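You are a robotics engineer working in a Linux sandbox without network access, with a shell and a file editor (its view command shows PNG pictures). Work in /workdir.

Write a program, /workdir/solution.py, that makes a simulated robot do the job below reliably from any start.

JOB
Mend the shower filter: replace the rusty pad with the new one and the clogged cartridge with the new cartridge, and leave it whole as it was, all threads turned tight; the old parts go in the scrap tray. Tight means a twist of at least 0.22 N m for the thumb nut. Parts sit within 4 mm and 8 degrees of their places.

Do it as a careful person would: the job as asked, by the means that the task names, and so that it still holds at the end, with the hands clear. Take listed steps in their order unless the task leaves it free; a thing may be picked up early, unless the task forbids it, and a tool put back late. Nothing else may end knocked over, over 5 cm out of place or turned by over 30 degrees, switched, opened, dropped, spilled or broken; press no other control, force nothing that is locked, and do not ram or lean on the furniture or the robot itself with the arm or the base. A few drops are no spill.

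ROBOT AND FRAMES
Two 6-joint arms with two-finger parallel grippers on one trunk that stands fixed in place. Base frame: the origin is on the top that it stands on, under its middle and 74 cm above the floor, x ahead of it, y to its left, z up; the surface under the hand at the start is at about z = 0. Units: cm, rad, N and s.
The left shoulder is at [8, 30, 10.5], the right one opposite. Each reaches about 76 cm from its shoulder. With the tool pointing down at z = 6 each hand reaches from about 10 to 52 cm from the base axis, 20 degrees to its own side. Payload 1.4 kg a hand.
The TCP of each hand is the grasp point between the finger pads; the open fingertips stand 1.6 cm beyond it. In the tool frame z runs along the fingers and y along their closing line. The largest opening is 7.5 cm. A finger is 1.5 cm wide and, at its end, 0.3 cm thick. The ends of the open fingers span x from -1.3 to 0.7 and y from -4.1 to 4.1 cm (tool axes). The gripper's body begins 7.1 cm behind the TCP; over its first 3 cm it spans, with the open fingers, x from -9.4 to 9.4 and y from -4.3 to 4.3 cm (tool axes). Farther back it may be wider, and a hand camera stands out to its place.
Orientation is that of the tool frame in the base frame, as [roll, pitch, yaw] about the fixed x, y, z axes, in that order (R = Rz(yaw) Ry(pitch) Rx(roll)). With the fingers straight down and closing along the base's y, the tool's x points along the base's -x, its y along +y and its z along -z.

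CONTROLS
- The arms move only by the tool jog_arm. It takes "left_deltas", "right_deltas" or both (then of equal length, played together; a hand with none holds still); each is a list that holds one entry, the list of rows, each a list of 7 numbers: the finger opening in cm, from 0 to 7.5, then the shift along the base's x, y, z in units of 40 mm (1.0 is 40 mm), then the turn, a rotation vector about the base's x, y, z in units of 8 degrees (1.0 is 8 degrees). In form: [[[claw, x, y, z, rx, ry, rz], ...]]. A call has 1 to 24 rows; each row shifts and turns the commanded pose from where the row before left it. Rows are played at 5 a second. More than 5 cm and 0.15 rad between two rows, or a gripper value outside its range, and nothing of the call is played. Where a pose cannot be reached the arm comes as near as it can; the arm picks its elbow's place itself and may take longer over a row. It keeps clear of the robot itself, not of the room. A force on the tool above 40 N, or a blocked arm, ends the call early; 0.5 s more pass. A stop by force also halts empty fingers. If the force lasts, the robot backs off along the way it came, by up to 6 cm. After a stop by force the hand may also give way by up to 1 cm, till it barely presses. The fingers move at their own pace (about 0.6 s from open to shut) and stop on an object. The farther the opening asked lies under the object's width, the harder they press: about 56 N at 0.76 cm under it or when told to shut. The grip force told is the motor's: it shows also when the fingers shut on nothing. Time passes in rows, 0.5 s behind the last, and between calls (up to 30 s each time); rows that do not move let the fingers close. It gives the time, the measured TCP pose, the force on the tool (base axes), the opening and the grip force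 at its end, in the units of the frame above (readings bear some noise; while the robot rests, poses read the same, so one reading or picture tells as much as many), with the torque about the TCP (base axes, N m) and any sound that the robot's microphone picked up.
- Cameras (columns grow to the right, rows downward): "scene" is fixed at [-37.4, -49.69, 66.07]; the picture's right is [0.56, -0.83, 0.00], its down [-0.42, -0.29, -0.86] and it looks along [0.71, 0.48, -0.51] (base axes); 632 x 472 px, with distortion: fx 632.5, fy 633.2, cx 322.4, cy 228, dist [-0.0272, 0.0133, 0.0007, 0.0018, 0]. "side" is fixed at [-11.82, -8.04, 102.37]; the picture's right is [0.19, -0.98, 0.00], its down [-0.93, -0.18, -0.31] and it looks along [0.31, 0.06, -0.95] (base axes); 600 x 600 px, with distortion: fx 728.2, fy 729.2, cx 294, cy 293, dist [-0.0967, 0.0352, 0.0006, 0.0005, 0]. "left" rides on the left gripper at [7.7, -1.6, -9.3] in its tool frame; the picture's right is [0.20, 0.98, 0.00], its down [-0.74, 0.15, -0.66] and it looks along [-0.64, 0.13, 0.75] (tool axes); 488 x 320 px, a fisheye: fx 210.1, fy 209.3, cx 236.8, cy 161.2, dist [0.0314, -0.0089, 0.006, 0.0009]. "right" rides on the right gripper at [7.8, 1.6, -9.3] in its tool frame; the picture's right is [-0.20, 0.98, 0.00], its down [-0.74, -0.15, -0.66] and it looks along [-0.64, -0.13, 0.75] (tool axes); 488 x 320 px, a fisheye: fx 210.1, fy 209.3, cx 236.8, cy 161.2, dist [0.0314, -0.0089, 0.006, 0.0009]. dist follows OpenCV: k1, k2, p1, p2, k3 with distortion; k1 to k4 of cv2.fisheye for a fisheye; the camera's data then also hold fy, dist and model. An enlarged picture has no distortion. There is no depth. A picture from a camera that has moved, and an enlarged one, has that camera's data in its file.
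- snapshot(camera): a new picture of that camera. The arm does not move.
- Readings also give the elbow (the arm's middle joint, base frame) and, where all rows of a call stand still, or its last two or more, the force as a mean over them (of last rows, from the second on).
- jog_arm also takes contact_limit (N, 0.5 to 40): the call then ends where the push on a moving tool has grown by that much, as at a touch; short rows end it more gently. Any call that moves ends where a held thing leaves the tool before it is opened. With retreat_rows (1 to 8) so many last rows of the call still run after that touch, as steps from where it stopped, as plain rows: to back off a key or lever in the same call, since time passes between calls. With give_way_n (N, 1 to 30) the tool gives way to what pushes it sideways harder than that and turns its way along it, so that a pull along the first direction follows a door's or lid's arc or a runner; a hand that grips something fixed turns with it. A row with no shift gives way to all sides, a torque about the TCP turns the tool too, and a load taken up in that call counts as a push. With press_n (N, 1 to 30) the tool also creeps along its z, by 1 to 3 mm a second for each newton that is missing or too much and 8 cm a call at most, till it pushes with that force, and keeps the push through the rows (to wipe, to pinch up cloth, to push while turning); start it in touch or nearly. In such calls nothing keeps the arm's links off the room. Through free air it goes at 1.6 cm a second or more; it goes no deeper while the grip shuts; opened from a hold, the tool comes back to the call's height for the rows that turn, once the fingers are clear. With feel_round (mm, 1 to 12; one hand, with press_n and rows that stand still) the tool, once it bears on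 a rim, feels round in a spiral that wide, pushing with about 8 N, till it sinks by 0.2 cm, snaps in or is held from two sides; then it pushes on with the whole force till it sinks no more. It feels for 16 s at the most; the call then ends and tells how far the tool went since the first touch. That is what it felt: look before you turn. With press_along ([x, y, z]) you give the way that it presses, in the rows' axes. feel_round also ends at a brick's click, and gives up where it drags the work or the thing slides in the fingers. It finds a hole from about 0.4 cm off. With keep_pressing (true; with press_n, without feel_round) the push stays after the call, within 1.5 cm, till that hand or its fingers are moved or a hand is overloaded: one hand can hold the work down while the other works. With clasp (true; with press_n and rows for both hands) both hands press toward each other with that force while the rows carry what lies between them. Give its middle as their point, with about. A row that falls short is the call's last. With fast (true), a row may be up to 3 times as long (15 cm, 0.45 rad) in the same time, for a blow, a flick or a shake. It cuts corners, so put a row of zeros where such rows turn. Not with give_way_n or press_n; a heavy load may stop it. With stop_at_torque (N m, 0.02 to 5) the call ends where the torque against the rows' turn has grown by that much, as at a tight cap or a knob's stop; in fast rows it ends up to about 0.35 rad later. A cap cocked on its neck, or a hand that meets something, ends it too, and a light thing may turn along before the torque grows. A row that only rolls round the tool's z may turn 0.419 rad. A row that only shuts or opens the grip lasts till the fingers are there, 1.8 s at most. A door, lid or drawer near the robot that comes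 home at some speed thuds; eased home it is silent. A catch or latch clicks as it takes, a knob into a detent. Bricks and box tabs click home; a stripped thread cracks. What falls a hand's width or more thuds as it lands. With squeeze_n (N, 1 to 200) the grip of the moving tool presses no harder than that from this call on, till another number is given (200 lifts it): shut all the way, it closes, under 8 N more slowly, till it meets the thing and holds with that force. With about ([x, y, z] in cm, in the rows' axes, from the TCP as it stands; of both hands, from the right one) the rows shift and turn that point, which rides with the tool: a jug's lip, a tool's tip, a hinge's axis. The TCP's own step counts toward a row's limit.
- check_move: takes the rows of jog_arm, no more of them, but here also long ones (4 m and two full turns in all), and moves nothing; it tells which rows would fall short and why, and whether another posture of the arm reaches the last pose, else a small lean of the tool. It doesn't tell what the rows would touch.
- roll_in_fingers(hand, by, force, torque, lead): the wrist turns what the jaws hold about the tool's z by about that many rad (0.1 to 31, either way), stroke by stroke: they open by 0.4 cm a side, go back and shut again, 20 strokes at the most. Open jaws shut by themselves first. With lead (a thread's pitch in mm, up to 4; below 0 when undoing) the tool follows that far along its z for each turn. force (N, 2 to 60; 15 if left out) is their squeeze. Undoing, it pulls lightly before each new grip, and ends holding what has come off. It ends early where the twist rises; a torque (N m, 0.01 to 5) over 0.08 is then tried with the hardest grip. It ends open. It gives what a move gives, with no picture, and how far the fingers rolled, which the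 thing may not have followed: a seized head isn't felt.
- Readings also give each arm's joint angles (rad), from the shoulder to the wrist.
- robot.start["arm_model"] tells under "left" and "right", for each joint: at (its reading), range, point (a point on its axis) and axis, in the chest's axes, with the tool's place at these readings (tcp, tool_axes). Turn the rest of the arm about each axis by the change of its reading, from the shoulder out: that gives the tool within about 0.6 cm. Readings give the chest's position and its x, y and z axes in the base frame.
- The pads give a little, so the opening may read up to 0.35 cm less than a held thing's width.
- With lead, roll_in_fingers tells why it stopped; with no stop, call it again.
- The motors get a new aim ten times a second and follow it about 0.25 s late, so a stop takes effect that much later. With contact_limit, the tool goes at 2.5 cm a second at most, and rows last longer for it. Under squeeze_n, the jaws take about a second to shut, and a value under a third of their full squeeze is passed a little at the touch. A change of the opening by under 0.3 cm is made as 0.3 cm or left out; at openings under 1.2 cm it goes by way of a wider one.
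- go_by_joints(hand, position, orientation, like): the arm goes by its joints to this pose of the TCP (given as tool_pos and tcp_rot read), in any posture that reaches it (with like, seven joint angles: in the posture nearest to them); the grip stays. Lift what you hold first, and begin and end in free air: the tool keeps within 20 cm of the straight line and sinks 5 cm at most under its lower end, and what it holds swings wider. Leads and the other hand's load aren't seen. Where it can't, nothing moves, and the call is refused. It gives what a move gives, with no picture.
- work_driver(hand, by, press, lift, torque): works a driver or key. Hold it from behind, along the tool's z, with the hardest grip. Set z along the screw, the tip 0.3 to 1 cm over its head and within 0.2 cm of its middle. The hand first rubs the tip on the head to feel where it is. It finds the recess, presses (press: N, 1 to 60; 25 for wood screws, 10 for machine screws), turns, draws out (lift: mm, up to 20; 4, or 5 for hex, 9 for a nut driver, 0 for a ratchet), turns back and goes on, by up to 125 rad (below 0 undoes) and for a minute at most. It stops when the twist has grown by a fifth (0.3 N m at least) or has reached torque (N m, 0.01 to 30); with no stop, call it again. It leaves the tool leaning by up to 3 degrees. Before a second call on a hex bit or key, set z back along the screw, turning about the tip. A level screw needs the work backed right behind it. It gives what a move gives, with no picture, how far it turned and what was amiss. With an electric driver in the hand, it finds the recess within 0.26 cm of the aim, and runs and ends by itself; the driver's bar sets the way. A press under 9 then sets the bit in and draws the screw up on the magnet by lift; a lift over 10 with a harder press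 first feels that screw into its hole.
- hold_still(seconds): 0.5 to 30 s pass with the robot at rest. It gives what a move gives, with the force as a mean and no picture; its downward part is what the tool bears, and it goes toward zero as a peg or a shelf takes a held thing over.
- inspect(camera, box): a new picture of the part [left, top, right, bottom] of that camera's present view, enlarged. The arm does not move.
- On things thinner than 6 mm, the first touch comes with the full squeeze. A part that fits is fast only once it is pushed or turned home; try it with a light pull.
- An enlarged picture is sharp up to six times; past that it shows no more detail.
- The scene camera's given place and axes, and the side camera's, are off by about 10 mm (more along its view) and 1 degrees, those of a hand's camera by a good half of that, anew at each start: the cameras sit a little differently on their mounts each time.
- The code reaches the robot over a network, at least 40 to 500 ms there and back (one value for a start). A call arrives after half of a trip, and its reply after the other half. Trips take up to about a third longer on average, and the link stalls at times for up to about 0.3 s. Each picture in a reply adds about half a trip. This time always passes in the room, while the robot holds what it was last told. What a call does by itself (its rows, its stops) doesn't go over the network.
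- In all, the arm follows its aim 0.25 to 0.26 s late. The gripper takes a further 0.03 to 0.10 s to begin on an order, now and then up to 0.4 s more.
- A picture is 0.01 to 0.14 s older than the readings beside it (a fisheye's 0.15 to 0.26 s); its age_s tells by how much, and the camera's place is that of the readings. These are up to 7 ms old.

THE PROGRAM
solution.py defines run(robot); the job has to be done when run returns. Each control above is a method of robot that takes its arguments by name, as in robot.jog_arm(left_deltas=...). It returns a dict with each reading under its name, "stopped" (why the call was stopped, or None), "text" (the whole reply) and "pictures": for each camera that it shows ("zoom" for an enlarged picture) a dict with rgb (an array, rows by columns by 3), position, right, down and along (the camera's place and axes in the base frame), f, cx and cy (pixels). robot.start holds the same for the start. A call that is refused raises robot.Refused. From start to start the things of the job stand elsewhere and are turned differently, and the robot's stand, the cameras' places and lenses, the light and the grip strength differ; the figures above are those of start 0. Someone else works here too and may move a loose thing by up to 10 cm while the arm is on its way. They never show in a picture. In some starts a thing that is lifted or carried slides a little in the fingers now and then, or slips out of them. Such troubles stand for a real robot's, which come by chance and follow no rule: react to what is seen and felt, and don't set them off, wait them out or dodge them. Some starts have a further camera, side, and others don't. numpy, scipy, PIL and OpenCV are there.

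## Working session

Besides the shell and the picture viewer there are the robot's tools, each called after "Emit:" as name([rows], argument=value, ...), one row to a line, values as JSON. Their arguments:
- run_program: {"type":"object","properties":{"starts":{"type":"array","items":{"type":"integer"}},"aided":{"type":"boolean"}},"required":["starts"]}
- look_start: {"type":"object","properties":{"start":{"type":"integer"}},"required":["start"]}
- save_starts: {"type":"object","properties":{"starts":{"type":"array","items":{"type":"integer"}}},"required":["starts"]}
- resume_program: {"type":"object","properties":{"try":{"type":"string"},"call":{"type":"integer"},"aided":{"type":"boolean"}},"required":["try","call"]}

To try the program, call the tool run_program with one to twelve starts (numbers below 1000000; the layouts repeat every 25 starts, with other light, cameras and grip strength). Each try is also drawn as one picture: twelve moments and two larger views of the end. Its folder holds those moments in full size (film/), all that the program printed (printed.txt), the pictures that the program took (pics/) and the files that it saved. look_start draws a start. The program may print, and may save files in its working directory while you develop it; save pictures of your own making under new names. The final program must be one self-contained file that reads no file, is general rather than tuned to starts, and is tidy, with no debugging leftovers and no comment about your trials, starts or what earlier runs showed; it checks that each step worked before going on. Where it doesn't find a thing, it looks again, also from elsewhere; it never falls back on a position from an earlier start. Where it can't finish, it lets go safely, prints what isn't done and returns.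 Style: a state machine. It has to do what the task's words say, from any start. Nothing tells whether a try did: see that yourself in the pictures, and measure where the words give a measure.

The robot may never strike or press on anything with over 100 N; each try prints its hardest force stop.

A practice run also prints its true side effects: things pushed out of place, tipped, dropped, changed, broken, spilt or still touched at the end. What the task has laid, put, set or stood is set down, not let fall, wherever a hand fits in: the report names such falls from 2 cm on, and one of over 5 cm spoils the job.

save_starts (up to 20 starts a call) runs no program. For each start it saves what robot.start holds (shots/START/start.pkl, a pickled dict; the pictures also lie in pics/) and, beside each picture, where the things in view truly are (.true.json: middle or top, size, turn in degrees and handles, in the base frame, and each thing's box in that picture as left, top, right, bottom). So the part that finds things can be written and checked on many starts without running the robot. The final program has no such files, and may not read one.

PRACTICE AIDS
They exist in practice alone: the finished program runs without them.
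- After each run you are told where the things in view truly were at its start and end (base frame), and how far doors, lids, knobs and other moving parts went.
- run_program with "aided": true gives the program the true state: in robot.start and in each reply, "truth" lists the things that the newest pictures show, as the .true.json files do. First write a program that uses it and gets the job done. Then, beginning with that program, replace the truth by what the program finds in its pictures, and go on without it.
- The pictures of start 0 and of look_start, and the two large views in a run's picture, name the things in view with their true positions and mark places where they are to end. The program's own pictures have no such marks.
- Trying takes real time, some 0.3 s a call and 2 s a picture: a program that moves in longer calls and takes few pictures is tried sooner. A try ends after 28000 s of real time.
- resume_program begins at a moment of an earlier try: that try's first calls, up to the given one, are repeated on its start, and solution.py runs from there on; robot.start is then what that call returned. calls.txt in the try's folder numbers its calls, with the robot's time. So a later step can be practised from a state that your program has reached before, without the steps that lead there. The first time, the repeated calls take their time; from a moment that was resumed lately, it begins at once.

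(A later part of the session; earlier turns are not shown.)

```bash
cd /workdir/dev; cat src/40_models.py src/50_room.py src/60_arm.py
```

```text
# ---------------------------------------------------------------- what the things look like

def puck(radius, bottom, top, chamfer=0.07):
    return [(radius - chamfer, bottom), (radius, bottom + chamfer), (radius, top - chamfer), (radius - chamfer, top)]


def plate_edges(eye, cylinders, count=20):
    pieces, bevel = [], 0.12
    for outward, half, side in (((1, 0, 0), 4.5, 5.0), ((-1, 0, 0), 4.5, 5.0),
                                ((0, 1, 0), 5.0, 4.5), ((0, -1, 0), 5.0, 4.5)):
        outward = np.array(outward, float)
        corner = outward * (half - bevel) + UP * (bevel if eye @ outward > half else 0.6 - bevel)
        along = np.cross(UP, outward)
        normal = unit(np.cross(along, eye - corner))
        middle = corner + bevel * normal
        pieces.append(line(middle - side * along, middle + side * along, normal, count, 0.05))
    edges = joined(pieces, "slate").clear_of(eye, [(3.75, 0.6, 4.1), *cylinders])
    under_ports = np.abs(edges.points[:, 0] + (eye[0] - edges.points[:, 0]) * 2.0 / eye[2]) < 1.6
    return edges.only(~under_ports)


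def crown_model(eye):
    """The round upper end of the whole filter: nut, ring and disc."""
    nut, ring = (1.85, 15.55, 17.0), (1.35, 14.2, 15.1)
    return [joined(outline(puck(1.77, 15.6, 16.9, 0.1), eye, 20, 2), "dark"),
            joined(outline(puck(1.3, 14.2, 15.1), eye, 20, 2), "red").clear_of(eye, [nut]),
            joined(outline(puck(2.25, 12.0, 13.2), eye, 20, 2), "green").clear_of(eye, [nut, ring])]


def whole_filter_model(eye):
    nut = (1.85, 15.55, 17.0)
    return [plate_edges(eye, [(3.0, 4.0, 14.2), nut]),
            joined(outline(puck(1.77, 15.6, 16.9, 0.1), eye, 48, 4), "dark", 0.5).clear_of(eye, []),
            joined(outline(puck(1.3, 14.2, 15.1), eye, 48, 4), "red").clear_of(eye, [nut])]


def tray_model(eye):
    pieces = []
    for quarter in range(4):
        outward, along = about_z(quarter * np.pi / 2).T[:2]
        facing = eye @ outward > 7.5
        middle = outward * (7.3 if facing else 7.5) + UP * (0.2 if facing else 2.9)
        pieces.append(line(middle - 7 * along, middle + 7 * along, unit(np.cross(along, eye - middle)), 12))
    return [joined(pieces, "yellow")]


def leaflet_model(eye):
    """The leaflet's printed face; its own x points away from the reader."""
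    a, b, c, d = (-9.65, 21, 0.1), (-9.65, -21, 0.1), (5.5, -21, 26.5), (5.5, 21, 26.5)
    return [joined([line(a, b, (-0.5, 0, -0.87), 14, 0.03), line(b, c, (0, -1, 0), 10, 0.04),
                    line(c, d, (0.5, 0, 0.87), 14, 0.03), line(d, a, (0, 1, 0), 10, 0.04)], "paper")]


def finger_model(width):
    pieces = []
    for s in (-1, 1):
        def at(x, y, z):
            return x, s * (width / 2 + y), z
        front, back, outer = at(0.514, 0.06, 1.63), at(-0.77, 0.06, 1.6), at(0.514, 0.33, 1.57)
        bend = at(0.514, 0.816, -1.125)
        pieces += [line(front, back, (0, -s, 0.3), 5), line(back, at(-3.39, 0.133, -1.5), (0, -s, 0), 14),
                   line(outer, bend, (0, s, 0), 12), line(bend, at(0.514, 2.22, -4.5), (0, s, 0), 12),
                   line(at(0.514, 0.09, 1.57), at(0.514, 0.3, 1.57), (0.3, 0, 1), 4)]
    edges = joined(pieces, "dark")
    return lambda eye: [edges]


def rim(radius, z, eye, count, near, sense=1):
    """The half of a circle that is near the eye, or far from it."""
    points, along, outward = circle(radius, z, count, sense)
    facing = points[:, :2] @ unit(eye[:2]) / radius
    keep = facing > 0.2 if near else facing < -0.2
    return points[keep], along[keep], outward[keep]


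def hole(radius, z, eye, count, channel="bright", weight=0.5, side=1):
    """A bore's mouth, which shows only from its own side."""
    edges = joined([circle(radius, z, count // 3, -1)], channel, weight)
    return edges.only(np.full(len(edges.points), side * (eye[2] - z) > 0.2 * length(eye[:2])))


def nut_model(eye, count=48):
    return [joined(outline(puck(1.77, 0.5, 1.8, 0.1), eye, count, count // 12), "dark"),
            hole(0.42, 1.75, eye, count, weight=1.0), hole(0.42, 0.05, eye, count, weight=1.0, side=-1)]


def ring_model(eye, count=48):
    return [joined(outline(puck(1.3, 0, 0.9), eye, count, count // 12), "red"), hole(0.5, 0.87, eye, count, "any")]


def disc_model(eye, count=48):
    return [joined(outline(puck(2.21, 0, 1.2), eye, count, count // 12), "green"), hole(0.5, 1.17, eye, count)]


def bell_ends(eye, count):
    ends = joined(outline([(2.9, 0), (2.53, 10.17)], eye, count, 0), "tint")
    return ends.only(np.abs(unit(ends.points[:, :2]) @ unit(eye[:2])) > 0.25)


def bell_model(eye, count=48):
    ends = bell_ends(eye, count)
    return [joined([rim(2.92, 0, eye, count, True), *flanks(2.88, 1, 9, eye, count // 4)], "dark"),
            joined([rim(2.55, 0, eye, count, True)], "tint"), ends.only(ends.points[:, 2] > 5)]


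def free_bell_model(eye, count=48):
    """Where the bell does not stand on its mouth, that shows as a paler patch."""
    return [bell_ends(eye, count), joined([rim(2.48, 0, eye, count, eye[2] < 0, -1)], "tint")]


def tipped_bell_model(eye, count=48):
    return [*free_bell_model(eye, count), joined(flanks(2.88, 1, 9, eye, count // 4), "tint")]


def cartridge_model(eye, count=48):
    foot = joined(outline(puck(2.2, 0, 0.5), eye, count, 1), "blue")
    return [joined(outline(puck(2.2, 5.5, 6.0), eye, count, 1), "blue"), hole(0.5, 5.97, eye, count),
            foot.clear_of(eye, [(2.05, 0.5, 5.5), (2.25, 5.5, 6.0)])]


def new_pad_model(eye, count=48):
    return [joined([circle(2.13, 1.97, count)], "bright"), hole(0.5, 1.97, eye, count, weight=1.0)]


def pad_model(eye, count=48):
    return [joined(outline(puck(2.15, 0, 2), eye, count, count // 12), "any"), hole(0.5, 1.97, eye, count, weight=1.0)]


def mapped(edges, matrix, shift):
    return [Edges(e.points @ matrix.T + shift, e.along @ matrix.T, e.outward @ matrix.T, e.channel, e.weight)
            for e in edges]


# ---------------------------------------------------------------- what stands in the way

@dataclass
class Post:
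    """An upright cylinder that stands on the table."""
    pos: np.ndarray
    radius: float
    top: float

    def distance(self, points):
        out, above = length(points[..., :2] - self.pos[:2]) - self.radius, points[..., 2] - self.top
        return np.hypot(np.maximum(out, 0), np.maximum(above, 0)) + np.minimum(np.maximum(out, above), 0)


class Block:
    """A convex body, given in its own frame by its faces (outward normal, a point on the face)."""

    def __init__(self, faces, rot, pos):
        normals, points = (np.array(column, float) for column in zip(*faces))
        self.normals = unit(normals) @ rot.T
        self.levels = (self.normals * (points @ rot.T + pos)).sum(1)

    def distance(self, points):
        return (points @ self.normals.T - self.levels).max(-1)

    def hides(self, points, eye):
        near, far = self.normals @ eye - self.levels, points @ self.normals.T - self.levels
        crossing = near / np.where(np.abs(near - far) < 1e-9, 1e-9, near - far)
        first = np.where(near > 0, np.where(far < 0, crossing, np.inf), 0).max(-1)
        return first < np.where((near <= 0) & (far > 0), crossing, 1).min(-1)


@dataclass
class Balls:
    centres: np.ndarray
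    radii: np.ndarray

    def distance(self, points):
        return (length(points[..., None, :] - self.centres) - self.radii).min(-1)

    def hides(self, points, eye):
        return (length(np.cross(unit(points - eye)[..., None, :], self.centres - eye)) < self.radii).any(-1)


def box(low, high, yaw, pos):
    return Block([(-axis, low) for axis in np.eye(3)] + [(axis, high) for axis in np.eye(3)], about_z(yaw), pos)


def leaflet_block(yaw, pos):
    low, high = (-10, -21.5, 0), (10, 21.5, 26.8)
    faces = [(-axis, low) for axis in np.eye(3)] + [(axis, high) for axis in np.eye(3)]
    return Block(faces + [((-26.5, 0, 15.15), low)], about_z(yaw), pos)


def hand_blocks(width, rot, pos):
    """What may hide things from the hand's camera: the gripper's body and the two fingers."""
    body = [((0, 0, 1), (0, 0, -6.8)), ((0, 0, -1), (0, 0, -15)), ((1, 0, 0), (1.2, 0, 0)), ((-1, 0, 0), (-10, 0, 0)),
            ((0, 1, 0), (0, 5.5, 0)), ((0, -1, 0), (0, -5.5, 0))]
    fingers = [[((0, -s, 0), (0, s * width / 2, 0)), ((0, s, 0.3), (0, s * (width / 2 + 0.42), 1.6)),
                ((1, 0, 0), (0.65, 0, 0)), ((0, 0, 1), (0, 0, 1.75)), ((-3.1, 0, 2.63), (-0.9, 0, 1.65))]
               for s in (-1, 1)]
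    return [Block(faces, rot, pos) for faces in (body, *fingers)]


def hand_balls(width, camera_y):
    """Balls (x, y, z, radius) in the tool's frame that fill fingers, gripper and camera."""
    finger = [(0.25, 0.17, 1.3, 0.33), (-0.55, 0.17, 1.3, 0.33), (0.05, 0.3, 0.1, 0.55), (-1.6, 0.3, -0.1, 0.55),
              (-0.1, 0.5, -1.5, 0.7), (-3.0, 0.6, -1.9, 0.75), (-0.5, 1.0, -3.8, 1.2), (-5.2, 1.0, -3.7, 1.2),
              (-8.3, 1.0, -4.7, 1.2)]
    balls = [(x, s * (width / 2 + y), z, radius) for x, y, z, radius in finger for s in (-1, 1)]
    balls += [(x, y, -7.7, 1.9) for x in (-1.2, -4.45, -7.7) for y in (-2.7, 0, 2.7)]
    balls += [(-4.45, 0, -12, 3.2), (-4.45, 0, -16.4, 3.8), (1, camera_y / 2, -12.4, 1.2), (4.5, camera_y, -11.8, 1.5),
              (8.5, camera_y, -10.2, 2.4)]
    return np.array(balls)


def cheapest_path(nodes, scale, unease, blocked):
    """A chain of free straight legs from the first node to the second; legs are tested only as they are wanted."""
    points = nodes * scale
    spans = length(points[:, None] - points) + 1e-6
    costs, free = spans ** 1.1 * (1 + unease[:, None] + unease) + 2, set()
    for _ in range(120):
        totals, previous = dijkstra(costs, indices=1, return_predecessors=True)
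        if not np.isfinite(totals[0]):
            return None
        path = [0]
        while path[-1] != 1:
            path.append(previous[path[-1]])
        for a, b in set(zip(path, path[1:])) - free:
            steps = np.linspace(nodes[a], nodes[b], int(spans[a, b] / 1.2) + 2)
            hits = steps[blocked(steps)]
            if len(hits):
                away = length(points - hits[len(hits) // 2] * scale)
                costs *= np.where((away[:, None] + away) ** 2 - spans ** 2 < 4 * 2.5 ** 2, 1.6, 1)
                costs[a, b] = costs[b, a] = np.inf
            else:
                free.add((a, b))
        if free >= set(zip(path, path[1:])):
            return nodes[path]
    return None


# ---------------------------------------------------------------- an arm

OPEN = 7.5
HARDEST = 200
CLEARANCE = 1.8
JOINT_MARGIN = 0.02
DRAG = np.array([3.0, 6.0, 5.0, 3.5, 4.5, 3.5]) * 1e-3     # how far friction holds each joint behind its aim
STANCE_SCALE = np.array([30, 1, 1, 12, 15, 15])
LEVERS = np.array([35, 35, 30, 18, 14, 10])               # about how far each joint moves the hand for one rad
NO_LOAD = np.zeros((0, 4))


class Arm:
    """An arm with its hand camera. A posture is its six joint readings; a stance is the (bearing, radius, height,
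    yaw, tilt, lean) of its tool about its foot, the yaw being counted from the bearing."""

    def __init__(self, robot, side, obstacles):
        self.robot, self.side, self.obstacles = robot, side, obstacles
        self.chain = Chain(robot.start, side)
        self.foot = at_height(self.chain.points[0], 0)
        self.inward = -np.sign(self.foot[1])
        self.q, self.slack, self.drag = self.chain.zero, np.zeros(6), np.zeros(6)
        self.claw, self.load, self.load_width = OPEN, NO_LOAD, 0.0
        self.random = np.random.default_rng(0)
        self.note(robot.start)
        self.visited, self.shunned = [self.q], []
        self.lens = robot.start["pictures"][side]
        view, rot = View(self.lens), self.read_rot
        self.calibration = Calibration(self.chain, (view.eye - self.read_pos) @ rot, view.axes @ rot)

    # ---- readings

    def note(self, reply):
        def reading(name):
            return np.array(reply[f"{self.side}_{name}"], float)
        self.read_pos, self.read_rot = reading("tool_pos"), Rotation.from_euler("xyz", reading("tcp_rot")).as_matrix()
        q = solve_joints(self.chain.walk, self.read_pos, self.read_rot, reading("joint angles")[JOINTS])[0]
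        self.q, self.slack = q, np.clip(self.slack + (q - self.q) / 0.004, -1, 1)
        self.width, self.torque = reading("width"), reading("torque")

    def walk(self, q):
        return self.calibration.walk(q, self.slack)

    def pose(self):
        return self.walk(self.q)[:2]

    # ---- pictures

    def view(self, picture, load=NO_LOAD):
        (pos, rot), (eye, axes) = self.pose(), self.calibration.mount()
        view = View(picture, pos + rot @ eye, axes @ rot.T)
        blocks = [*hand_blocks(self.width, rot, pos), Balls(load[:, :3] @ rot.T + pos, 1.35 * load[:, 3])]
        view.blocked = lambda points: np.any([block.hides(points, view.eye) for block in blocks], 0)
        return view

    def snapshot(self):
        return self.view(self.robot.snapshot(camera=self.side)["pictures"][self.side], self.load).mask_hand()

    def zoom(self, point, radius):
        """An enlarged picture of what lies within radius of the point."""
        view = self.view(self.lens)
        half = max(25.0, view.f * np.arctan(radius / length(point - view.eye)))
        size = np.array(view.rgb.shape[1::-1])
        middle = np.clip(view.project(point), 20, size - 20)
        frame = [int(v) for v in (*np.maximum(middle - half, 0), *np.minimum(middle + half, size))]
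        return self.view(self.robot.inspect(camera=self.side, box=frame)["pictures"]["zoom"])

    # ---- stances

    def stance(self, pos, rot):
        away = pos - self.foot
        turned = inverse(about_z(heading(away))) @ rot @ DOWN
        angles = Rotation.from_matrix(turned.reshape(-1, 3, 3)).as_euler("ZYX").reshape(pos.shape) * [1, 1, -1]
        return np.concatenate([np.stack([heading(away), length(away[..., :2]), pos[..., 2]], -1), angles], -1)

    def pose_at(self, stances):
        bearing, radius, z, yaw, tilt, lean = np.moveaxis(stances, -1, 0)
        pos = self.foot + np.stack([radius * np.cos(bearing), radius * np.sin(bearing), z], -1)
        return pos, tool_rot(bearing + yaw, tilt, lean)

    def bearing(self, point):
        return heading(point - self.foot)

    def yaw_at(self, point):
        """The tool's yaw, counted from the point's bearing."""
        return wrap(heading(self.pose()[1][:, 1]) - np.pi / 2 - self.bearing(point))

    def reach(self, stances):
        """The joint readings at these stances, and how far they stay from the joints' limits."""
        guess = np.broadcast_to(self.chain.zero, stances.shape) * [0, 1, 1, 1, 1, 0]
        guess[..., [0, 5]] = stances[..., [0, 3]] * np.sign(self.chain.axes[[0, 5], 2])
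        q, solved = solve_joints(self.walk, *self.pose_at(stances), guess)
        return q, np.where(solved, self.chain.margin(q), -1.0)

    def limb_balls(self, joints, upper_arm):
        """The centres of the balls that fill the upper arm, or the forearm and wrist."""
        ends = [(1, 2, 6)] if upper_arm else [(2, 3, 6), (3, 4, 2)]
        return np.concatenate([joints[..., a, None, :] + np.linspace(0, 1, count)[:, None]
                               * (joints[..., b, None, :] - joints[..., a, None, :]) for a, b, count in ends], -2)

    def hand(self, width=None, load=None):
        balls = hand_balls(self.width if width is None else width, self.calibration.eye[1])
        return np.vstack([balls, self.load if load is None else load])

    def body(self):
        """The arm as an obstacle."""
        pos, rot, joints, _ = self.walk(self.q)
        hand = self.hand()[self.hand()[:, 3] > 0.6]
        limbs = np.vstack([self.limb_balls(joints, True), self.limb_balls(joints, False)])
        return Balls(np.vstack([hand[:, :3] @ rot.T + pos, limbs]), np.r_[hand[:, 3] + 1.5, np.full(len(limbs), 6.0)])

    def gap(self, q, obstacles, hand=None):
        """The gap of hand and forearm to the obstacles, and of the hand to its own upper arm."""
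        hand = self.hand() if hand is None else hand
        pos, rot, joints, _ = self.walk(q)
        centres = hand[:, :3] @ inverse(rot) + pos[..., None, :]
        upper_arm, forearm = self.limb_balls(joints, True), self.limb_balls(joints, False)
        gap = (length(centres[..., None, :] - upper_arm[..., None, :, :]).min(-1) - hand[:, 3] - 4.0).min(-1)
        centres, radii = np.concatenate([centres, forearm], -2), np.r_[hand[:, 3], np.full(forearm.shape[-2], 4.2)]
        for obstacle in obstacles:
            gap = np.minimum(gap, (obstacle.distance(centres) - radii).min(-1))
        return gap

    def clearance(self, stances, obstacles, hand=None):
        """The gap and the joints' margin at these stances."""
        q, margin = self.reach(stances)
        return self.gap(q, obstacles, hand), margin

    def viewpoints(self, target, radius, distances, careful=False):
        """Free stances from which the camera has what lies within radius of the target in the clear part of its
        picture. A careful arm stays high and near its foot."""
        low, high = ([-0.9, 16, 18, -1, -0.5, 0], [0.9, 21, 27, 1, 0.2, 0]) if careful else (
            [-0.9, 15, 14, -2, -0.65, 0], [0.9, 45, 30, 2, 0.4, 0])
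        stances = self.random.uniform(low, high, (25000, 6)) + self.bearing(target) * np.eye(6)[0]
        (pos, rot), (eye, axes) = self.pose_at(stances), self.calibration.mount()
        sight = apply(axes @ inverse(rot), target - pos - apply(rot, eye))
        (across, up), half = np.arctan2(sight[:, :2] * [1, -1], sight[:, 2:]).T, np.arctan(radius / length(sight))
        stances = stances[(np.abs(across) + half < deg(45)) & (up + half < deg(42)) & (up - half / 2 > deg(4))
                          & (length(sight) > distances[0]) & (length(sight) < distances[1])][:600]
        if len(stances):
            gap, margin = self.clearance(stances, self.obstacles(self))
            stances = stances[(gap > (4.5 if careful else 3)) & (margin > 0.06)]
        return stances

    def posture(self, stances):
        """The joint readings at these stances, or as near them as the joints allow."""
        return np.clip(self.reach(stances)[0], self.chain.low + JOINT_MARGIN, self.chain.high - JOINT_MARGIN)

    def route(self, goal):
        """Postures that lead to the goal's clear of everything; a load is kept low and upright where it can be."""
        ends, obstacles = np.array([self.q, goal]), self.obstacles(self)
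        gaps, (first, last) = self.gap(ends, obstacles), self.stance(*self.walk(ends)[:2])
        if gaps[1] < 0:
            raise Trouble(f"the {self.side} arm cannot go there")

        def blocked(q):
            away = length((q[:, None] - ends) * LEVERS)
            return self.gap(q, obstacles) < np.minimum(CLEARANCE, (gaps - 0.15 + 0.15 * away).min(1))

        for count, scatter in ((0, 0.0), (200, 0.6), (400, 1.0), (600, 1.5), (900, 1.5)):
            nodes = ends
            if count:
                mixes = 1.6 * self.random.random((count, 1)) + self.random.normal(-0.3, 0.25, (count, 6))
                noise = self.random.normal(0, scatter, (count, 6)) * [0.22, 7, 8, 0.6, 0.3, 0]
                noise[:, 2] = np.abs(noise[:, 2])
                stances = first + np.clip(mixes, 0, 1) * (last - first) + noise * (self.random.random((count, 6)) < 0.6)
                stances[::6, 2], stances[::6, 4] = self.random.uniform(18, 26, len(stances[::6])), deg(-25)
                postures = self.posture(stances)
                nodes = np.vstack([ends, postures[~blocked(postures)]])
            stances = self.stance(*self.walk(nodes)[:2])
            unease = (0.04 * stances[:, 2] + length(stances[:, 4:] - last[4:])) * bool(len(self.load))
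            path = cheapest_path(nodes, LEVERS, unease, blocked)
            if path is not None:
                return path
        raise Trouble(f"the {self.side} arm finds no free way")

    # ---- motion

    def jog(self, rows, **limits):
        """Plays rows of (shift, turn); returns why the robot stopped them, if it did."""
        rows = [[float(self.claw), *map(float, row[:3] / 4), *map(float, row[3:] / deg(8))] for row in rows]
        for i in range(0, len(rows), 24):
            reply = self.robot.jog_arm(**{self.side + "_deltas": [rows[i:i + 24]]}, **limits)
            self.note(reply)
            if len(self.load) and self.width < self.load_width - 0.8:
                self.load = NO_LOAD
                raise Trouble(f"the {self.side} hand has lost its load")
            if reply["stopped"]:
                return reply["stopped"]
        return None

    def follow(self, q, step=3.0, turn_step=0.12, rest=1, **limits):
        """Goes through closely spaced postures, of which the first is about the present one, easing in and out."""
        q = np.vstack([self.q, np.clip(q, self.chain.low, self.chain.high)])
        pos, rot = self.chain.walk(q)[:2]
        shifts, turns = length(np.diff(pos, axis=0)), length(turn_of(rot[1:] @ inverse(rot[:-1])))
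        times = np.r_[0, np.cumsum(np.maximum(shifts / step, turns / turn_step))]
        count = int(times[-1]) + (3 if times[-1] > 2 else 1)
        pace = np.minimum(np.minimum(np.arange(1, count + 1), np.arange(count, 0, -1)), 2.5)
        moments = np.r_[0, np.cumsum(pace)] / pace.sum() * times[-1]
        q = np.stack([np.interp(moments, times, column) for column in q.T], -1)
        drags = [self.drag]
        for change in np.diff(q, axis=0):
            drags.append(np.clip(drags[-1] + 2 * change, -DRAG, DRAG))
        pos, rot = self.chain.walk(q + drags - self.drag)[:2]
        self.drag = drags[-1]
        rows = np.c_[np.diff(pos, axis=0), turn_of(rot[1:] @ inverse(rot[:-1]))]
        return self.jog(np.vstack([rows, np.zeros((rest, 6))]), **limits)

    def trace(self, pos, rot, **options):
        """Goes through closely spaced poses."""
        return self.follow(solve_joints(self.walk, pos, rot, self.reach(self.stance(pos, rot))[0])[0], **options)

    def line(self, pos, rot=None, **options):
        """Goes straight to a pose."""
        here, facing = self.pose()
        swing = np.zeros(3) if rot is None else turn_of(rot @ facing.T)
        shares = np.linspace(0, 1, int(length(pos - here) + 10 * length(swing)) + 2)[:, None]
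        return self.trace(here + shares * (pos - here), turn(shares * swing) @ facing, **options)

    def settle(self, pos, rot, tolerance=0.1, tries=6):
        """Corrects what the soft joints have left undone."""
        for _ in range(tries):
            here, facing = self.pose()
            miss, twist = length((pos - here) * [1, 1, 0.6]), length(turn_of(rot @ facing.T))
            if miss < tolerance and twist < 0.01 + 0.1 * tolerance:
                break
            self.line(pos, rot, step=1.5, rest=0)

    def reach_for(self, pos, rot=None, **options):
        """Goes straight to a pose, where nothing should stop it."""
        stopped = self.line(pos, rot, **options)
        if stopped:
            raise Trouble(f"the {self.side} arm was stopped: {stopped}")

    def shift(self, way, **options):
        self.reach_for(self.pose()[0] + way, **options)

    def rise(self, height, **options):
        self.shift(height * UP, **options)

    def lower(self, pos, rot):
        """Goes down to a pose a stretch at a time, and no farther once something holds the hand back."""
        for stretches in range(int((self.pose()[0][2] - pos[2]) / 2.5) + 1, 0, -1):
            aim = at_height(pos, pos[2] + (self.pose()[0][2] - pos[2]) * (stretches - 1) / stretches)
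            if self.line(aim, rot, step=1.3) or self.pose()[0][2] > aim[2] + 0.7:
                self.shunned.append(self.stance(pos, rot))
                raise Trouble(f"something holds the {self.side} hand back")

    def touch_down(self, depth):
        """Sinks in small steps until the hand falls behind its aim, then takes its weight off again; tells whether
        it touched within depth."""
        self.rise(-0.5, rest=0)
        start = self.pose()[0][2]
        for sunk in np.arange(0.3, depth - 0.5, 0.3):
            self.rise(-0.3, rest=0)
            behind = self.pose()[0][2] - (start - sunk)
            if behind > 0.3:
                self.rise(behind, rest=0)
                return True
        return False

    def swing(self, axis, yaw, rise=0.0, **options):
        """Goes round an upright axis to this yaw."""
        pos, rot = self.pose()
        shares = np.linspace(0, 1, 30)
        turns = about_z(shares * (yaw - self.yaw_at(axis)))
        return self.trace(axis + apply(turns, pos - axis) + np.outer(shares * rise, UP), turns @ rot, **options)

    def travel(self, pos, rot):
        self.travel_to(self.stance(pos, rot), 0.0)

    def travel_to(self, stance, near_enough=0.1):
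        goal = self.posture(stance)
        if np.abs(goal - self.q).max() > near_enough:
            corners = self.route(goal)
            postures = np.vstack([np.linspace(a, b, 25) for a, b in zip(corners, corners[1:])])
            stopped = self.follow(postures, step=2.5 if len(self.load) else 3.8)
            if stopped:
                raise Trouble(f"the {self.side} arm was stopped on its way: {stopped}")

    def grip(self, opening, squeeze=HARDEST):
        self.claw, self.load = min(opening, OPEN), NO_LOAD
        self.jog(np.zeros((1, 6)), squeeze_n=squeeze)
```

```bash
cd /workdir/dev; cat src/65_bench.py
```

```text
# ---------------------------------------------------------------- the parts, and the bench that they stand on

TIP = 16.3                  # the height of the rod's end
TRAY_FLOOR = 0.4
PAD_MIDDLE = 0.76           # from the finger tips
GOOD_FIT = 0.55
PITCH = 0.125
NUT_TRAVEL = 0.78           # from its seat to the end of the thread
YAWS = deg(np.r_[-135, -127.5, -120:121:15, 127.5, 135])
TABLE_MIDDLE, TABLE_SPAN = np.array([22.0, 0.0, 0.0]), (28, 54)
LEAFLET_MIDDLE, LEAFLET_SPAN = np.array([52.0, 0.0, 0.0]), (20, 32)
LOOKOUTS = [(0.6, 17, 22, 0, -0.31, 0), (1.25, 17, 22, 0, -0.31, 0), (-0.1, 17, 22, 0, -0.31, 0),
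            (-0.6, 19, 21, 0, -0.2, 0), (0.2, 20, 21, 0, -0.12, 0), (0.9, 20, 21, 0, -0.12, 0)]
REST = (-0.7, 20, 24, 0, -0.4, 0)


@dataclass
class Hold:
    """The pose of a part's base in the tool's frame."""
    rot: np.ndarray
    pos: np.ndarray

    def tool(self, arm, base, yaw):
        """The tool's pose that rests the part on base; the yaw is counted from the base's bearing."""
        rot = about_z(arm.bearing(base) + yaw) @ self.rot.T
        return base - apply(rot, self.pos), rot


@dataclass(eq=False)
class Part:
    """A round part. It rests on its base, the point under its middle, tipped toward its yaw by its pitch: 0 degrees
    when it stands, 90 or -90 when it lies, 180 upside down. Its place is rod, table, tray, hand or unknown."""
    name: str
    model: object
    radius: float
    height: float
    seat: float             # the height of its base on the rod
    grip: float             # how far above its base the finger tips take it
    squeeze: float
    rod_tilts: tuple        # the tool's tilts, in degrees, that keep the gripper clear of the rod
    tilts: tuple
    place: str = "rod"
    base: np.ndarray = None
    pitch: int = 0
    yaw: float = 0.0
    soft: bool = False
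    rusty: bool = None      # tells an old part from the new one of the same shape
    sided: bool = False     # whether its ends differ
    held_model: object = None
    tipped_model: object = None
    gates: tuple = (TIP,)   # the heights of its base at which it may catch on its way down the rod

    @property
    def opening(self):
        return 2 * self.radius + 1.7

    @property
    def size(self):
        return np.hypot(self.radius, self.height / 2)

    @property
    def lying(self):
        return abs(self.pitch) == 90

    @property
    def top(self):
        return 2 * self.radius if self.lying else self.height

    @property
    def footprint(self):
        return self.size if self.lying else self.radius

    def tipped(self, angle):
        return replace(self, pitch=(self.pitch + angle + 90) % 360 - 90)

    def ways(self):
        """All pitches and yaws that describe it as it rests."""
        ways = [self, replace(self.tipped(180), yaw=self.yaw + np.pi)] if self.lying else [self]
        return ways if self.sided else ways + [way.tipped(180) for way in ways]

    def frame(self):
        """The rotation and position of its own frame in that of its base."""
        rot = turn([0, deg(self.pitch), 0])
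        return rot, self.top / 2 * UP - self.height / 2 * rot[:, 2]

    def edges(self, eye, count=48):
        if self.pitch * eye[0] < 0 and not self.sided:
            return self.tipped(180).edges(eye, count)
        rot, pos = self.frame()
        special = self.tipped_model if self.pitch else self.held_model if self.place == "hand" else None
        return mapped((special or self.model)(rot.T @ (eye - pos), count), rot, pos)

    def tips(self):
        """Where the finger tips take it, seen from its base."""
        if self.lying:
            rot, pos = self.frame()
            return pos + (self.grip + PAD_MIDDLE) * rot[:, 2] - PAD_MIDDLE * UP
        return UP * (min(self.grip, self.height - 1.38) if self.pitch else self.grip)

    def hold(self, tilt, lean=0):
        """The hold at a tilt of the tool; a part that lies may also be taken with the tool leaning round it."""
        rot = tool_rot(0.0, deg(tilt)).T
        middle = [-0.18 - PAD_MIDDLE * deg(tilt), 0, 1.6] + rot @ (self.top / 2 * UP - self.tips())
        rot = rot @ turn([deg(lean), 0, 0])
        return Hold(rot, middle - self.top / 2 * rot[:, 2])

    def yaws(self, arm):
        """The yaws from which it can be taken."""
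        return wrap(self.yaw - arm.bearing(self.base[None])) if self.lying else YAWS

    def hover(self, place):
        """How far above its grip the hand, full or empty, is clear of the place."""
        above = self.top - self.tips()[2]
        if place == "rod":
            return max(TIP + 1.3 - self.seat, above + 1.6)
        return max(above + 2.4, 4.6 if place == "tray" else 3.0)

    def balls(self, hold):
        """Balls in the tool's frame that fill the held part."""
        radius, (rot, pos) = min(self.radius, self.height / 2), self.frame()
        levels = np.linspace(radius, self.height - radius, 3)
        centres = np.unique(np.vstack([circle(self.radius - radius, z, 8)[0] for z in levels]).round(3), axis=0)
        return np.c_[(centres @ rot.T + pos) @ hold.rot.T + hold.pos, np.full(len(centres), radius)]

    def post(self, base):
        return Post(base, self.footprint + 0.3, base[2] + self.top)

    def put(self, fit):
        self.base, self.yaw = fit.pos, heading(fit.rot[:, 0])


def lean_of(rot):
    return np.arccos(min(1.0, rot[2, 2]))


def best_fit(fits, good_enough):
    """The first of the fits that is good enough, else the best."""
    tried = []
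    for fit in fits:
        tried.append(fit)
        if fit.score > good_enough:
            break
    return max(tried, key=lambda fit: fit.score)


def zoom_on(arm, part, base, span):
    return arm.zoom(base + part.top / 2 * UP, 1.15 * part.size + span)


def fit_part(view, part, base, span):
    """The fit of a part that rests within span of base; one that makes no sense scores nothing."""
    rot, spread = about_z(part.yaw), [0.015, 0.015, 0.25 if part.lying else 0.001, span, span, 0.3]
    start = slide(view, part.edges, rot, base, span, frame=np.eye(3))
    reaches = in_pixels(view, start, *[0.7] * part.lying, 0.3, 0.16, 0.09)
    starts = start + np.outer([0, 0.4, -0.4], unit(at_height(view.eye - start, 0)))
    fit = best_fit((fit_edges(view, part.edges, rot, pos, spread, reaches, (rot, base)) for pos in starts), 0.8)
    fit.score *= fit.count > 35 and lean_of(fit.rot) < deg(6) and abs(fit.pos[2] - base[2]) < 1.2
    return fit


def look_at(arm, part, base, span):
    """The fit of a part that rests within span of base, or None."""
    fit = fit_part(zoom_on(arm, part, base, span), part, base, span)
    return fit if fit.score > GOOD_FIT else None


def look_in_fingers(arm, part, hold):
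    """How the part now sits in the fingers, or None if the picture does not tell."""
    pos, rot = arm.pose()
    frame, base = rot @ hold.rot, pos + rot @ hold.pos
    view = arm.zoom(base + part.top / 2 * frame[:, 2], 1.2 * part.size + 0.8)
    squash = np.diag([1, (arm.width + 0.1) / (2 * part.radius) if part.soft else 1, 1])
    both, pivot = np.kron(np.eye(2), frame), base + frame @ part.tips()
    spread = both @ np.diag(np.array([0.03, 0.12, 0.001, 1.0, 0.12, 0.7]) ** 2) @ both.T

    def model(eye):
        return mapped(part.edges(eye), squash, 0.0)

    def fit_from(angle, span):
        swing = turn(angle * frame[:, 1])
        start = pivot + swing @ (base - pivot)
        if span:
            start = slide(view, model, swing @ frame, start, span, frame=frame.T[[0, 2, 1]])
        reaches = in_pixels(view, base, 0.3, 0.16, 0.09)
        return fit_edges(view, model, swing @ frame, start, spread, reaches, (frame, base))

    fit = best_fit(map(fit_from, (0, 0, 0.2, -0.2, 0.4, -0.4), (0, 1.2, 1.2, 1.2, 1.2, 1.2)), 0.78)
    if fit.score < (0.72 if part.held_model else GOOD_FIT):
        return None
    return Hold(rot.T @ fit.rot, rot.T @ (fit.pos - pos))


def looks_rusty(view, part):
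    """Whether the side of the part that faces the camera is brown."""
    rot, pos = part.frame()
    rot, pos = about_z(part.yaw) @ rot, part.base + about_z(part.yaw) @ pos
    wall = rim(part.radius - 0.15, 0.55 * part.height, rot.T @ (view.eye - pos), 24, True)[0][2:-2]
    red, _, blue = np.median(view.sample("any", view.project(wall @ rot.T + pos)), 0)
    return red > 1.7 * blue


def find_square(view, model, guesses, doubt=0.5):
    """The best fit of the tray or the leaflet to a picture, or None."""
    spread = [0.003, 0.003, 0.1, 1.5, 1.5, 0.1]
    fits = [fit_edges(view, model, about_z(yaw), pos, spread, in_pixels(view, pos, 2, 1, 0.6)) for pos, yaw in guesses]
    fits = [fit for fit in fits if fit.score > 0.78 and fit.score * fit.count > 18 and fit.doubt() < doubt]
    return max(fits, key=lambda fit: fit.score * fit.count, default=None)


def table_pose(fit):
    return at_height(fit.pos, heading(fit.rot[:, 0]))


class Bench:
    """What is known of the things on the table, and the looks that find it out."""

    def __init__(self, robot):
        self.arms = [Arm(robot, side, self.obstacles) for side in ("left", "right")]
        self.site = self.tray = self.leaflet = None       # each (x, y, yaw)
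        self.site_spread, self.leaflet_fits = [4.0, 4.0, 0.15], []
        steep, back = (-25, -35), (20, 26)
        rigid = dict(rod_tilts=steep, tilts=(*steep, -10))
        pad = dict(rod_tilts=back, tilts=(*steep, -10, *back), soft=True)
        self.parts = [
            Part("thumb nut", nut_model, 1.8, 1.8, 15.1, 0.9, 45, **rigid, sided=True),
            Part("sealing ring", ring_model, 1.3, 0.9, 14.2, 0.34, 18, **rigid),
            Part("filter bell", bell_model, 2.9, 10.2, 4.0, 5.5, 25, (-30, -38), (-30, -38, -15), sided=True,
                 held_model=free_bell_model, tipped_model=tipped_bell_model, gates=(13.2, 6.5)),
            Part("spreader disc", disc_model, 2.25, 1.2, 12.0, 0.38, 20, **rigid),
            Part("clogged cartridge", cartridge_model, 2.2, 6.0, 6.0, 3.8, 18, **rigid, rusty=True),
            Part("rusty pad", pad_model, 2.15, 2.0, 4.0, 0.45, 5, **pad, rusty=True),
            Part("new pad", new_pad_model, 2.15, 2.0, 4.0, 0.45, 3, **pad, rusty=False, place="unknown",
                 tipped_model=pad_model),
            Part("new cartridge", cartridge_model, 2.2, 6.0, 6.0, 3.8, 18, **rigid, rusty=False, place="unknown")]

    # ---- what stands where

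    def on_rod(self, z):
        return at_height(self.site, z)

    def filter_body(self):
        if self.site is None:
            return []
        return [box((-4.5, -6, 0), (4.5, 6, 4), self.site[2], self.on_rod(0)), Post(self.site, 0.5, TIP),
                *[Post(self.site, part.radius, part.seat + part.height) for part in self.parts if part.place == "rod"]]

    def tray_body(self, hollow=False):
        if self.tray is None:
            return []
        low, middle = (7.0 if hollow else -7.5, -7.5, 0), at_height(self.tray, 0)
        return [box(low, (7.5, 7.5, 3), self.tray[2] + side * np.pi / 2, middle) for side in range(4 if hollow else 1)]

    def furniture(self):
        leaflet = [] if self.leaflet is None else [leaflet_block(self.leaflet[2], at_height(self.leaflet, 0))]
        shifts = [at_height(arm.calibration.foot_shift(), 0) for arm in self.arms]
        feet = [arm.foot + shift for arm, shift in zip(self.arms, shifts)]
        plates = [box((-4.5, -10.5, 0), (4.5, 10.5, 6), 0.0, foot) for foot in feet]
        return [Post(np.mean(shifts, 0), 5.5, 80), *[Post(foot, 5, 12) for foot in feet], *plates, *leaflet]

    def loose(self, but=None):
        return [part.post(part.base) for part in self.parts if part.place in ("table", "tray") and part.name != but]

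    def obstacles(self, arm):
        return [Block([(UP, 0 * UP)], np.eye(3), 0 * UP), *self.furniture(), *self.filter_body(), *self.tray_body(),
                *self.loose(), *[other.body() for other in self.arms if other is not arm]]

    def go(self, arm, stance):
        """Takes the arm to a stance whose bearing counts toward the robot's middle."""
        arm.travel_to(np.array(stance) * [arm.inward, 1, 1, 1, 1, 1])

    def make_way(self, arm):
        for other in self.arms:
            if other is not arm:
                self.go(other, REST)

    # ---- calibration

    def recalibrate(self):
        site = np.zeros(3) if self.site is None else self.site
        site = calibrate([arm.calibration for arm in self.arms], site, self.site_spread)
        if self.site is not None:
            self.site = site

    def fix_site(self):
        """From here on the filter is the landmark that everything else is measured from."""
        self.site_spread = [0.01, 0.01, 0.001]
        for part in self.parts:
            if part.place == "rod":
                part.base = self.on_rod(part.seat)

    def sight_fingers(self, arm):
        pos, rot = arm.pose()
        view, model = View(arm.zoom(pos + rot[:, 2], 5).lens, *arm.calibration.mount()), finger_model(OPEN)
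        start = slide(view, model, np.eye(3), np.zeros(3), 1.6, 0.8)
        fit = fit_edges(view, model, np.eye(3), start, [0.01] * 3 + [0.7] * 3)
        if fit.score > 0.6:
            arm.calibration.add(None, None, view, fit, of_fingers=True)
            self.recalibrate()
        return fit.score > 0.6

    def sight_filter(self, arm, site=None):
        """Adds a sighting of the whole filter; the fewer the arm has, the farther it searches."""
        known = min(2, arm.calibration.count())
        site = self.site if site is None else site
        view, foot = arm.zoom(at_height(site, 8), (15, 12, 11)[known]), at_height(site, 0)
        starts = [turn(k * deg(4) * axis) for axis in np.eye(3) for k in (-1, 1)] if known < 2 else []
        if self.site is None:
            starts += list(about_z(deg(np.arange(12, 180, 12))))
        best = None
        for start in [np.eye(3), *starts]:
            rot = start @ about_z(site[2])
            pos = slide(view, whole_filter_model, rot, foot, (8, 3, 1.5)[known], (4, 1.5, 0)[known])
            fit = fit_edges(view, whole_filter_model, rot, pos, [0.08] * 3 + [2] * 3, (14, 8, 4, 3))
            if best is None or fit.score > best.score:
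                best = fit
            if best.score > 0.85:
                break
        if best.score < 0.72 or not min(best.shares) > 0.5:
            return False
        if self.site is None:
            self.site = at_height(best.pos + 8 * best.rot[:, 2], heading(best.rot[:, 0]))
        arm.calibration.add(arm.q, arm.slack, view, best)
        self.recalibrate()
        return True

    def find_filter(self):
        for stance in LOOKOUTS:
            for arm in self.arms:
                self.go(arm, stance)
                guesses = scan(arm.snapshot(), crown_model, TABLE_MIDDLE, (20, 30), 0.6)
                if any(self.sight_filter(arm, base) for base, _ in guesses):
                    return
                self.go(arm, LOOKOUTS[0])
        raise Trouble("the filter is nowhere to be seen")

    def sight_all_round(self, arm, count, careful=False):
        """Adds sightings from postures that are as unlike each other as can be."""
        seen = 0
        for attempt in range(2 * count):
            stances = arm.viewpoints(self.on_rod(8), 9, (20, 55 if careful else 42), careful)
            if seen == count or not len(stances):
                break
            postures = arm.reach(stances)[0]
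            novelty = length((postures[:, None] - arm.visited) * [2.5, 1, 1, 1, 1, 0.5]).min(1)
            if arm.calibration.count() == 0:
                novelty = np.minimum(novelty, 0.3 * attempt) - np.abs(stances[:, 3])
            arm.travel_to(stances[np.argmax(novelty - 0.12 * length(postures - arm.q))])
            arm.visited.append(arm.q)
            seen += self.sight_filter(arm)
        if arm.calibration.count() < 3:
            raise Trouble(f"the {arm.side} camera does not make out the filter")

    # ---- finding things

    def find_leaflet(self, view):
        """Takes the pose on which enough of its edges agree, in this picture and those before."""
        yaws = deg(np.arange(-32, 33, 4))
        guesses = scan(view, leaflet_model, LEAFLET_MIDDLE, LEAFLET_SPAN, 1.2, yaws, 0.2, from_eye=False)
        fit = find_square(view, leaflet_model, guesses)
        if fit is not None:
            self.leaflet_fits.append(fit)
            poses = np.array([table_pose(each) for each in self.leaflet_fits])
            weights = np.array([each.score ** 2 * each.count for each in self.leaflet_fits])
            weights = weights * (length((poses[:, None] - poses) * [1, 1, 25]) < 4)
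            weights = weights[weights.sum(1).argmax()]
            if weights.sum() > 32:
                self.leaflet = np.average(poses, 0, weights)

    def find_tray(self, view, centre=TABLE_MIDDLE, span=TABLE_SPAN, doubt=0.5):
        guesses = scan(view, tray_model, centre, span, 1.2, deg(np.arange(-45, 45, 9)), 0.3)
        fit = find_square(view, tray_model, guesses, doubt)
        if fit is not None:
            self.tray = table_pose(fit)
        return fit is not None

    def search_tray(self):
        centre = at_height(self.tray, 0)
        if not self.look_round(centre, 12, lambda arm: self.find_tray(arm.snapshot(), centre, 13)):
            self.tray = None
            raise Trouble("the scrap tray is not where it was")

    def tray_shift(self, arm):
        """Sees the tray anew and tells how far it lies from where it was; what it holds has gone with it."""
        before, contents = self.tray, [part for part in self.parts if part.place == "tray"]
        if not self.find_tray(arm.snapshot(), before, 13):
            self.search_tray()
        shift, swing = at_height(self.tray - before, 0), about_z(wrap(4 * (self.tray[2] - before[2])) / 4)
        for part in contents if length(shift) > 1.5 else ():
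            part.base = at_height(self.tray, 0) + swing @ (part.base - at_height(before, 0))
        return shift

    def find_part(self, arm, view, part, centre=TABLE_MIDDLE, span=TABLE_SPAN):
        """Looks in a picture for the part; one that was in hand before may have fallen over."""
        others = [*self.furniture(), *self.filter_body(), *self.loose(part.name)]
        ways = [(0, 0.45, [0.0])] + [(90, 0.6, deg(np.arange(-90, 90, 15)))] * (part.base is not None)
        for pitch, grain, yaws in ways:
            guess = replace(part, pitch=pitch)
            for base, guess.yaw in scan(view, lambda eye: guess.edges(eye, 18), centre, span, grain, yaws, 0.42):
                if min(thing.distance(base + UP) for thing in others) < 0 or self.behind_leaflet(base + UP, view.eye):
                    continue
                seen = self.identify(arm, guess, base)
                if seen is not None:
                    part.base, part.pitch, part.yaw = seen.base, seen.pitch, seen.yaw
                    part.place = "tray" if self.in_tray(seen.base) else "table"
                    return True
        return False

    def identify(self, arm, guess, base):
        """The part as a close look shows it, if that leaves no doubt what it is and which way round."""
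        view = zoom_on(arm, guess, base, 1.2)
        ways = [guess.tipped(angle) for angle in ((0, 180) if guess.sided else (0,))]
        fits = [fit_part(view, way, base, 1.2) for way in ways]
        shares = [fit.score and np.nanmean(fit.shares) for fit in fits]
        seen, fit = ways[np.argmax(shares)], fits[np.argmax(shares)]
        seen.put(fit)
        if fit.score < GOOD_FIT + 0.1 * bool(seen.pitch) or guess.sided and np.ptp(shares) < 0.1:
            return None
        return seen if guess.rusty is None or guess.rusty == looks_rusty(view, seen) else None

    def find_on_rod(self, arm, part):
        """Looks whether the part sits in its place; the nut may be anywhere on its thread."""
        travel, part.pitch = NUT_TRAVEL if part.model is nut_model else 0.0, 0
        fit = look_at(arm, part, self.on_rod(part.seat + travel / 2), 0.5)
        if fit is None or length(fit.pos[:2] - self.site[:2]) > 0.7 or fit.pos[2] > part.seat + travel + 0.6:
            return False
        part.base, part.place = self.on_rod(np.clip(fit.pos[2], part.seat, part.seat + travel)), "rod"
        return True

    def in_tray(self, point):
        return any(thing.distance(at_height(point, 1)) < 0 for thing in self.tray_body())

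    def behind_leaflet(self, point, eye):
        return self.leaflet is not None and leaflet_block(self.leaflet[2], at_height(self.leaflet, 0)).hides(point, eye)

    def missing(self):
        names = [name for name, pose in (("leaflet", self.leaflet), ("scrap tray", self.tray)) if pose is None]
        return names + [part.name for part in self.parts if part.place == "unknown"]

    def look_round(self, centre, radius, finds):
        """Looks at a place from one viewpoint after another, until finds(arm) is true; tells whether it is."""
        for arm in sorted(self.arms, key=lambda each: length(each.pose()[0] - centre)):
            self.make_way(arm)
            stances, eyes = arm.viewpoints(centre, radius, (20, 42)), []
            for _ in range(3 if len(stances) else 0):
                places = arm.pose_at(stances)[0]
                novelty = np.min([length(places - eye) for eye in eyes], 0) if eyes else 0
                best = np.argmax(novelty - 0.3 * length((stances - arm.stance(*arm.pose())) * STANCE_SCALE))
                eyes.append(places[best])
                arm.travel_to(stances[best])
                if finds(arm):
                    return True
        return False

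    def search_near(self, part):
        """Looks for a part round the place where it last was, and first on the rod if that was there."""
        last = part.base
        if length(last - self.on_rod(last[2])) < 3.5:
            middle = self.on_rod(part.seat + part.height / 2)
            if self.look_round(middle, part.size + 2, lambda arm: self.find_on_rod(arm, part)):
                return
        self.look_round(at_height(last, 0), 9, lambda arm: self.find_part(arm, arm.snapshot(), part, last, 16))

    def survey(self):
        """Looks over the table from one lookout after another, until nothing is missing."""
        if not self.missing():
            return
        for lookouts in (LOOKOUTS[:3], LOOKOUTS[3:]):
            for arm in self.arms[::-1]:
                self.make_way(arm)
                for stance in lookouts:
                    self.go(arm, stance)
                    view = arm.snapshot()
                    self.find_leaflet(view)
                    if self.tray is None:
                        self.find_tray(view, doubt=2.0)
                    for part in self.parts:
                        if part.place == "unknown":
                            self.find_part(arm, view, part)
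                    if not self.missing():
                        return
        raise Trouble("not to be seen: " + ", ".join(self.missing()))
```

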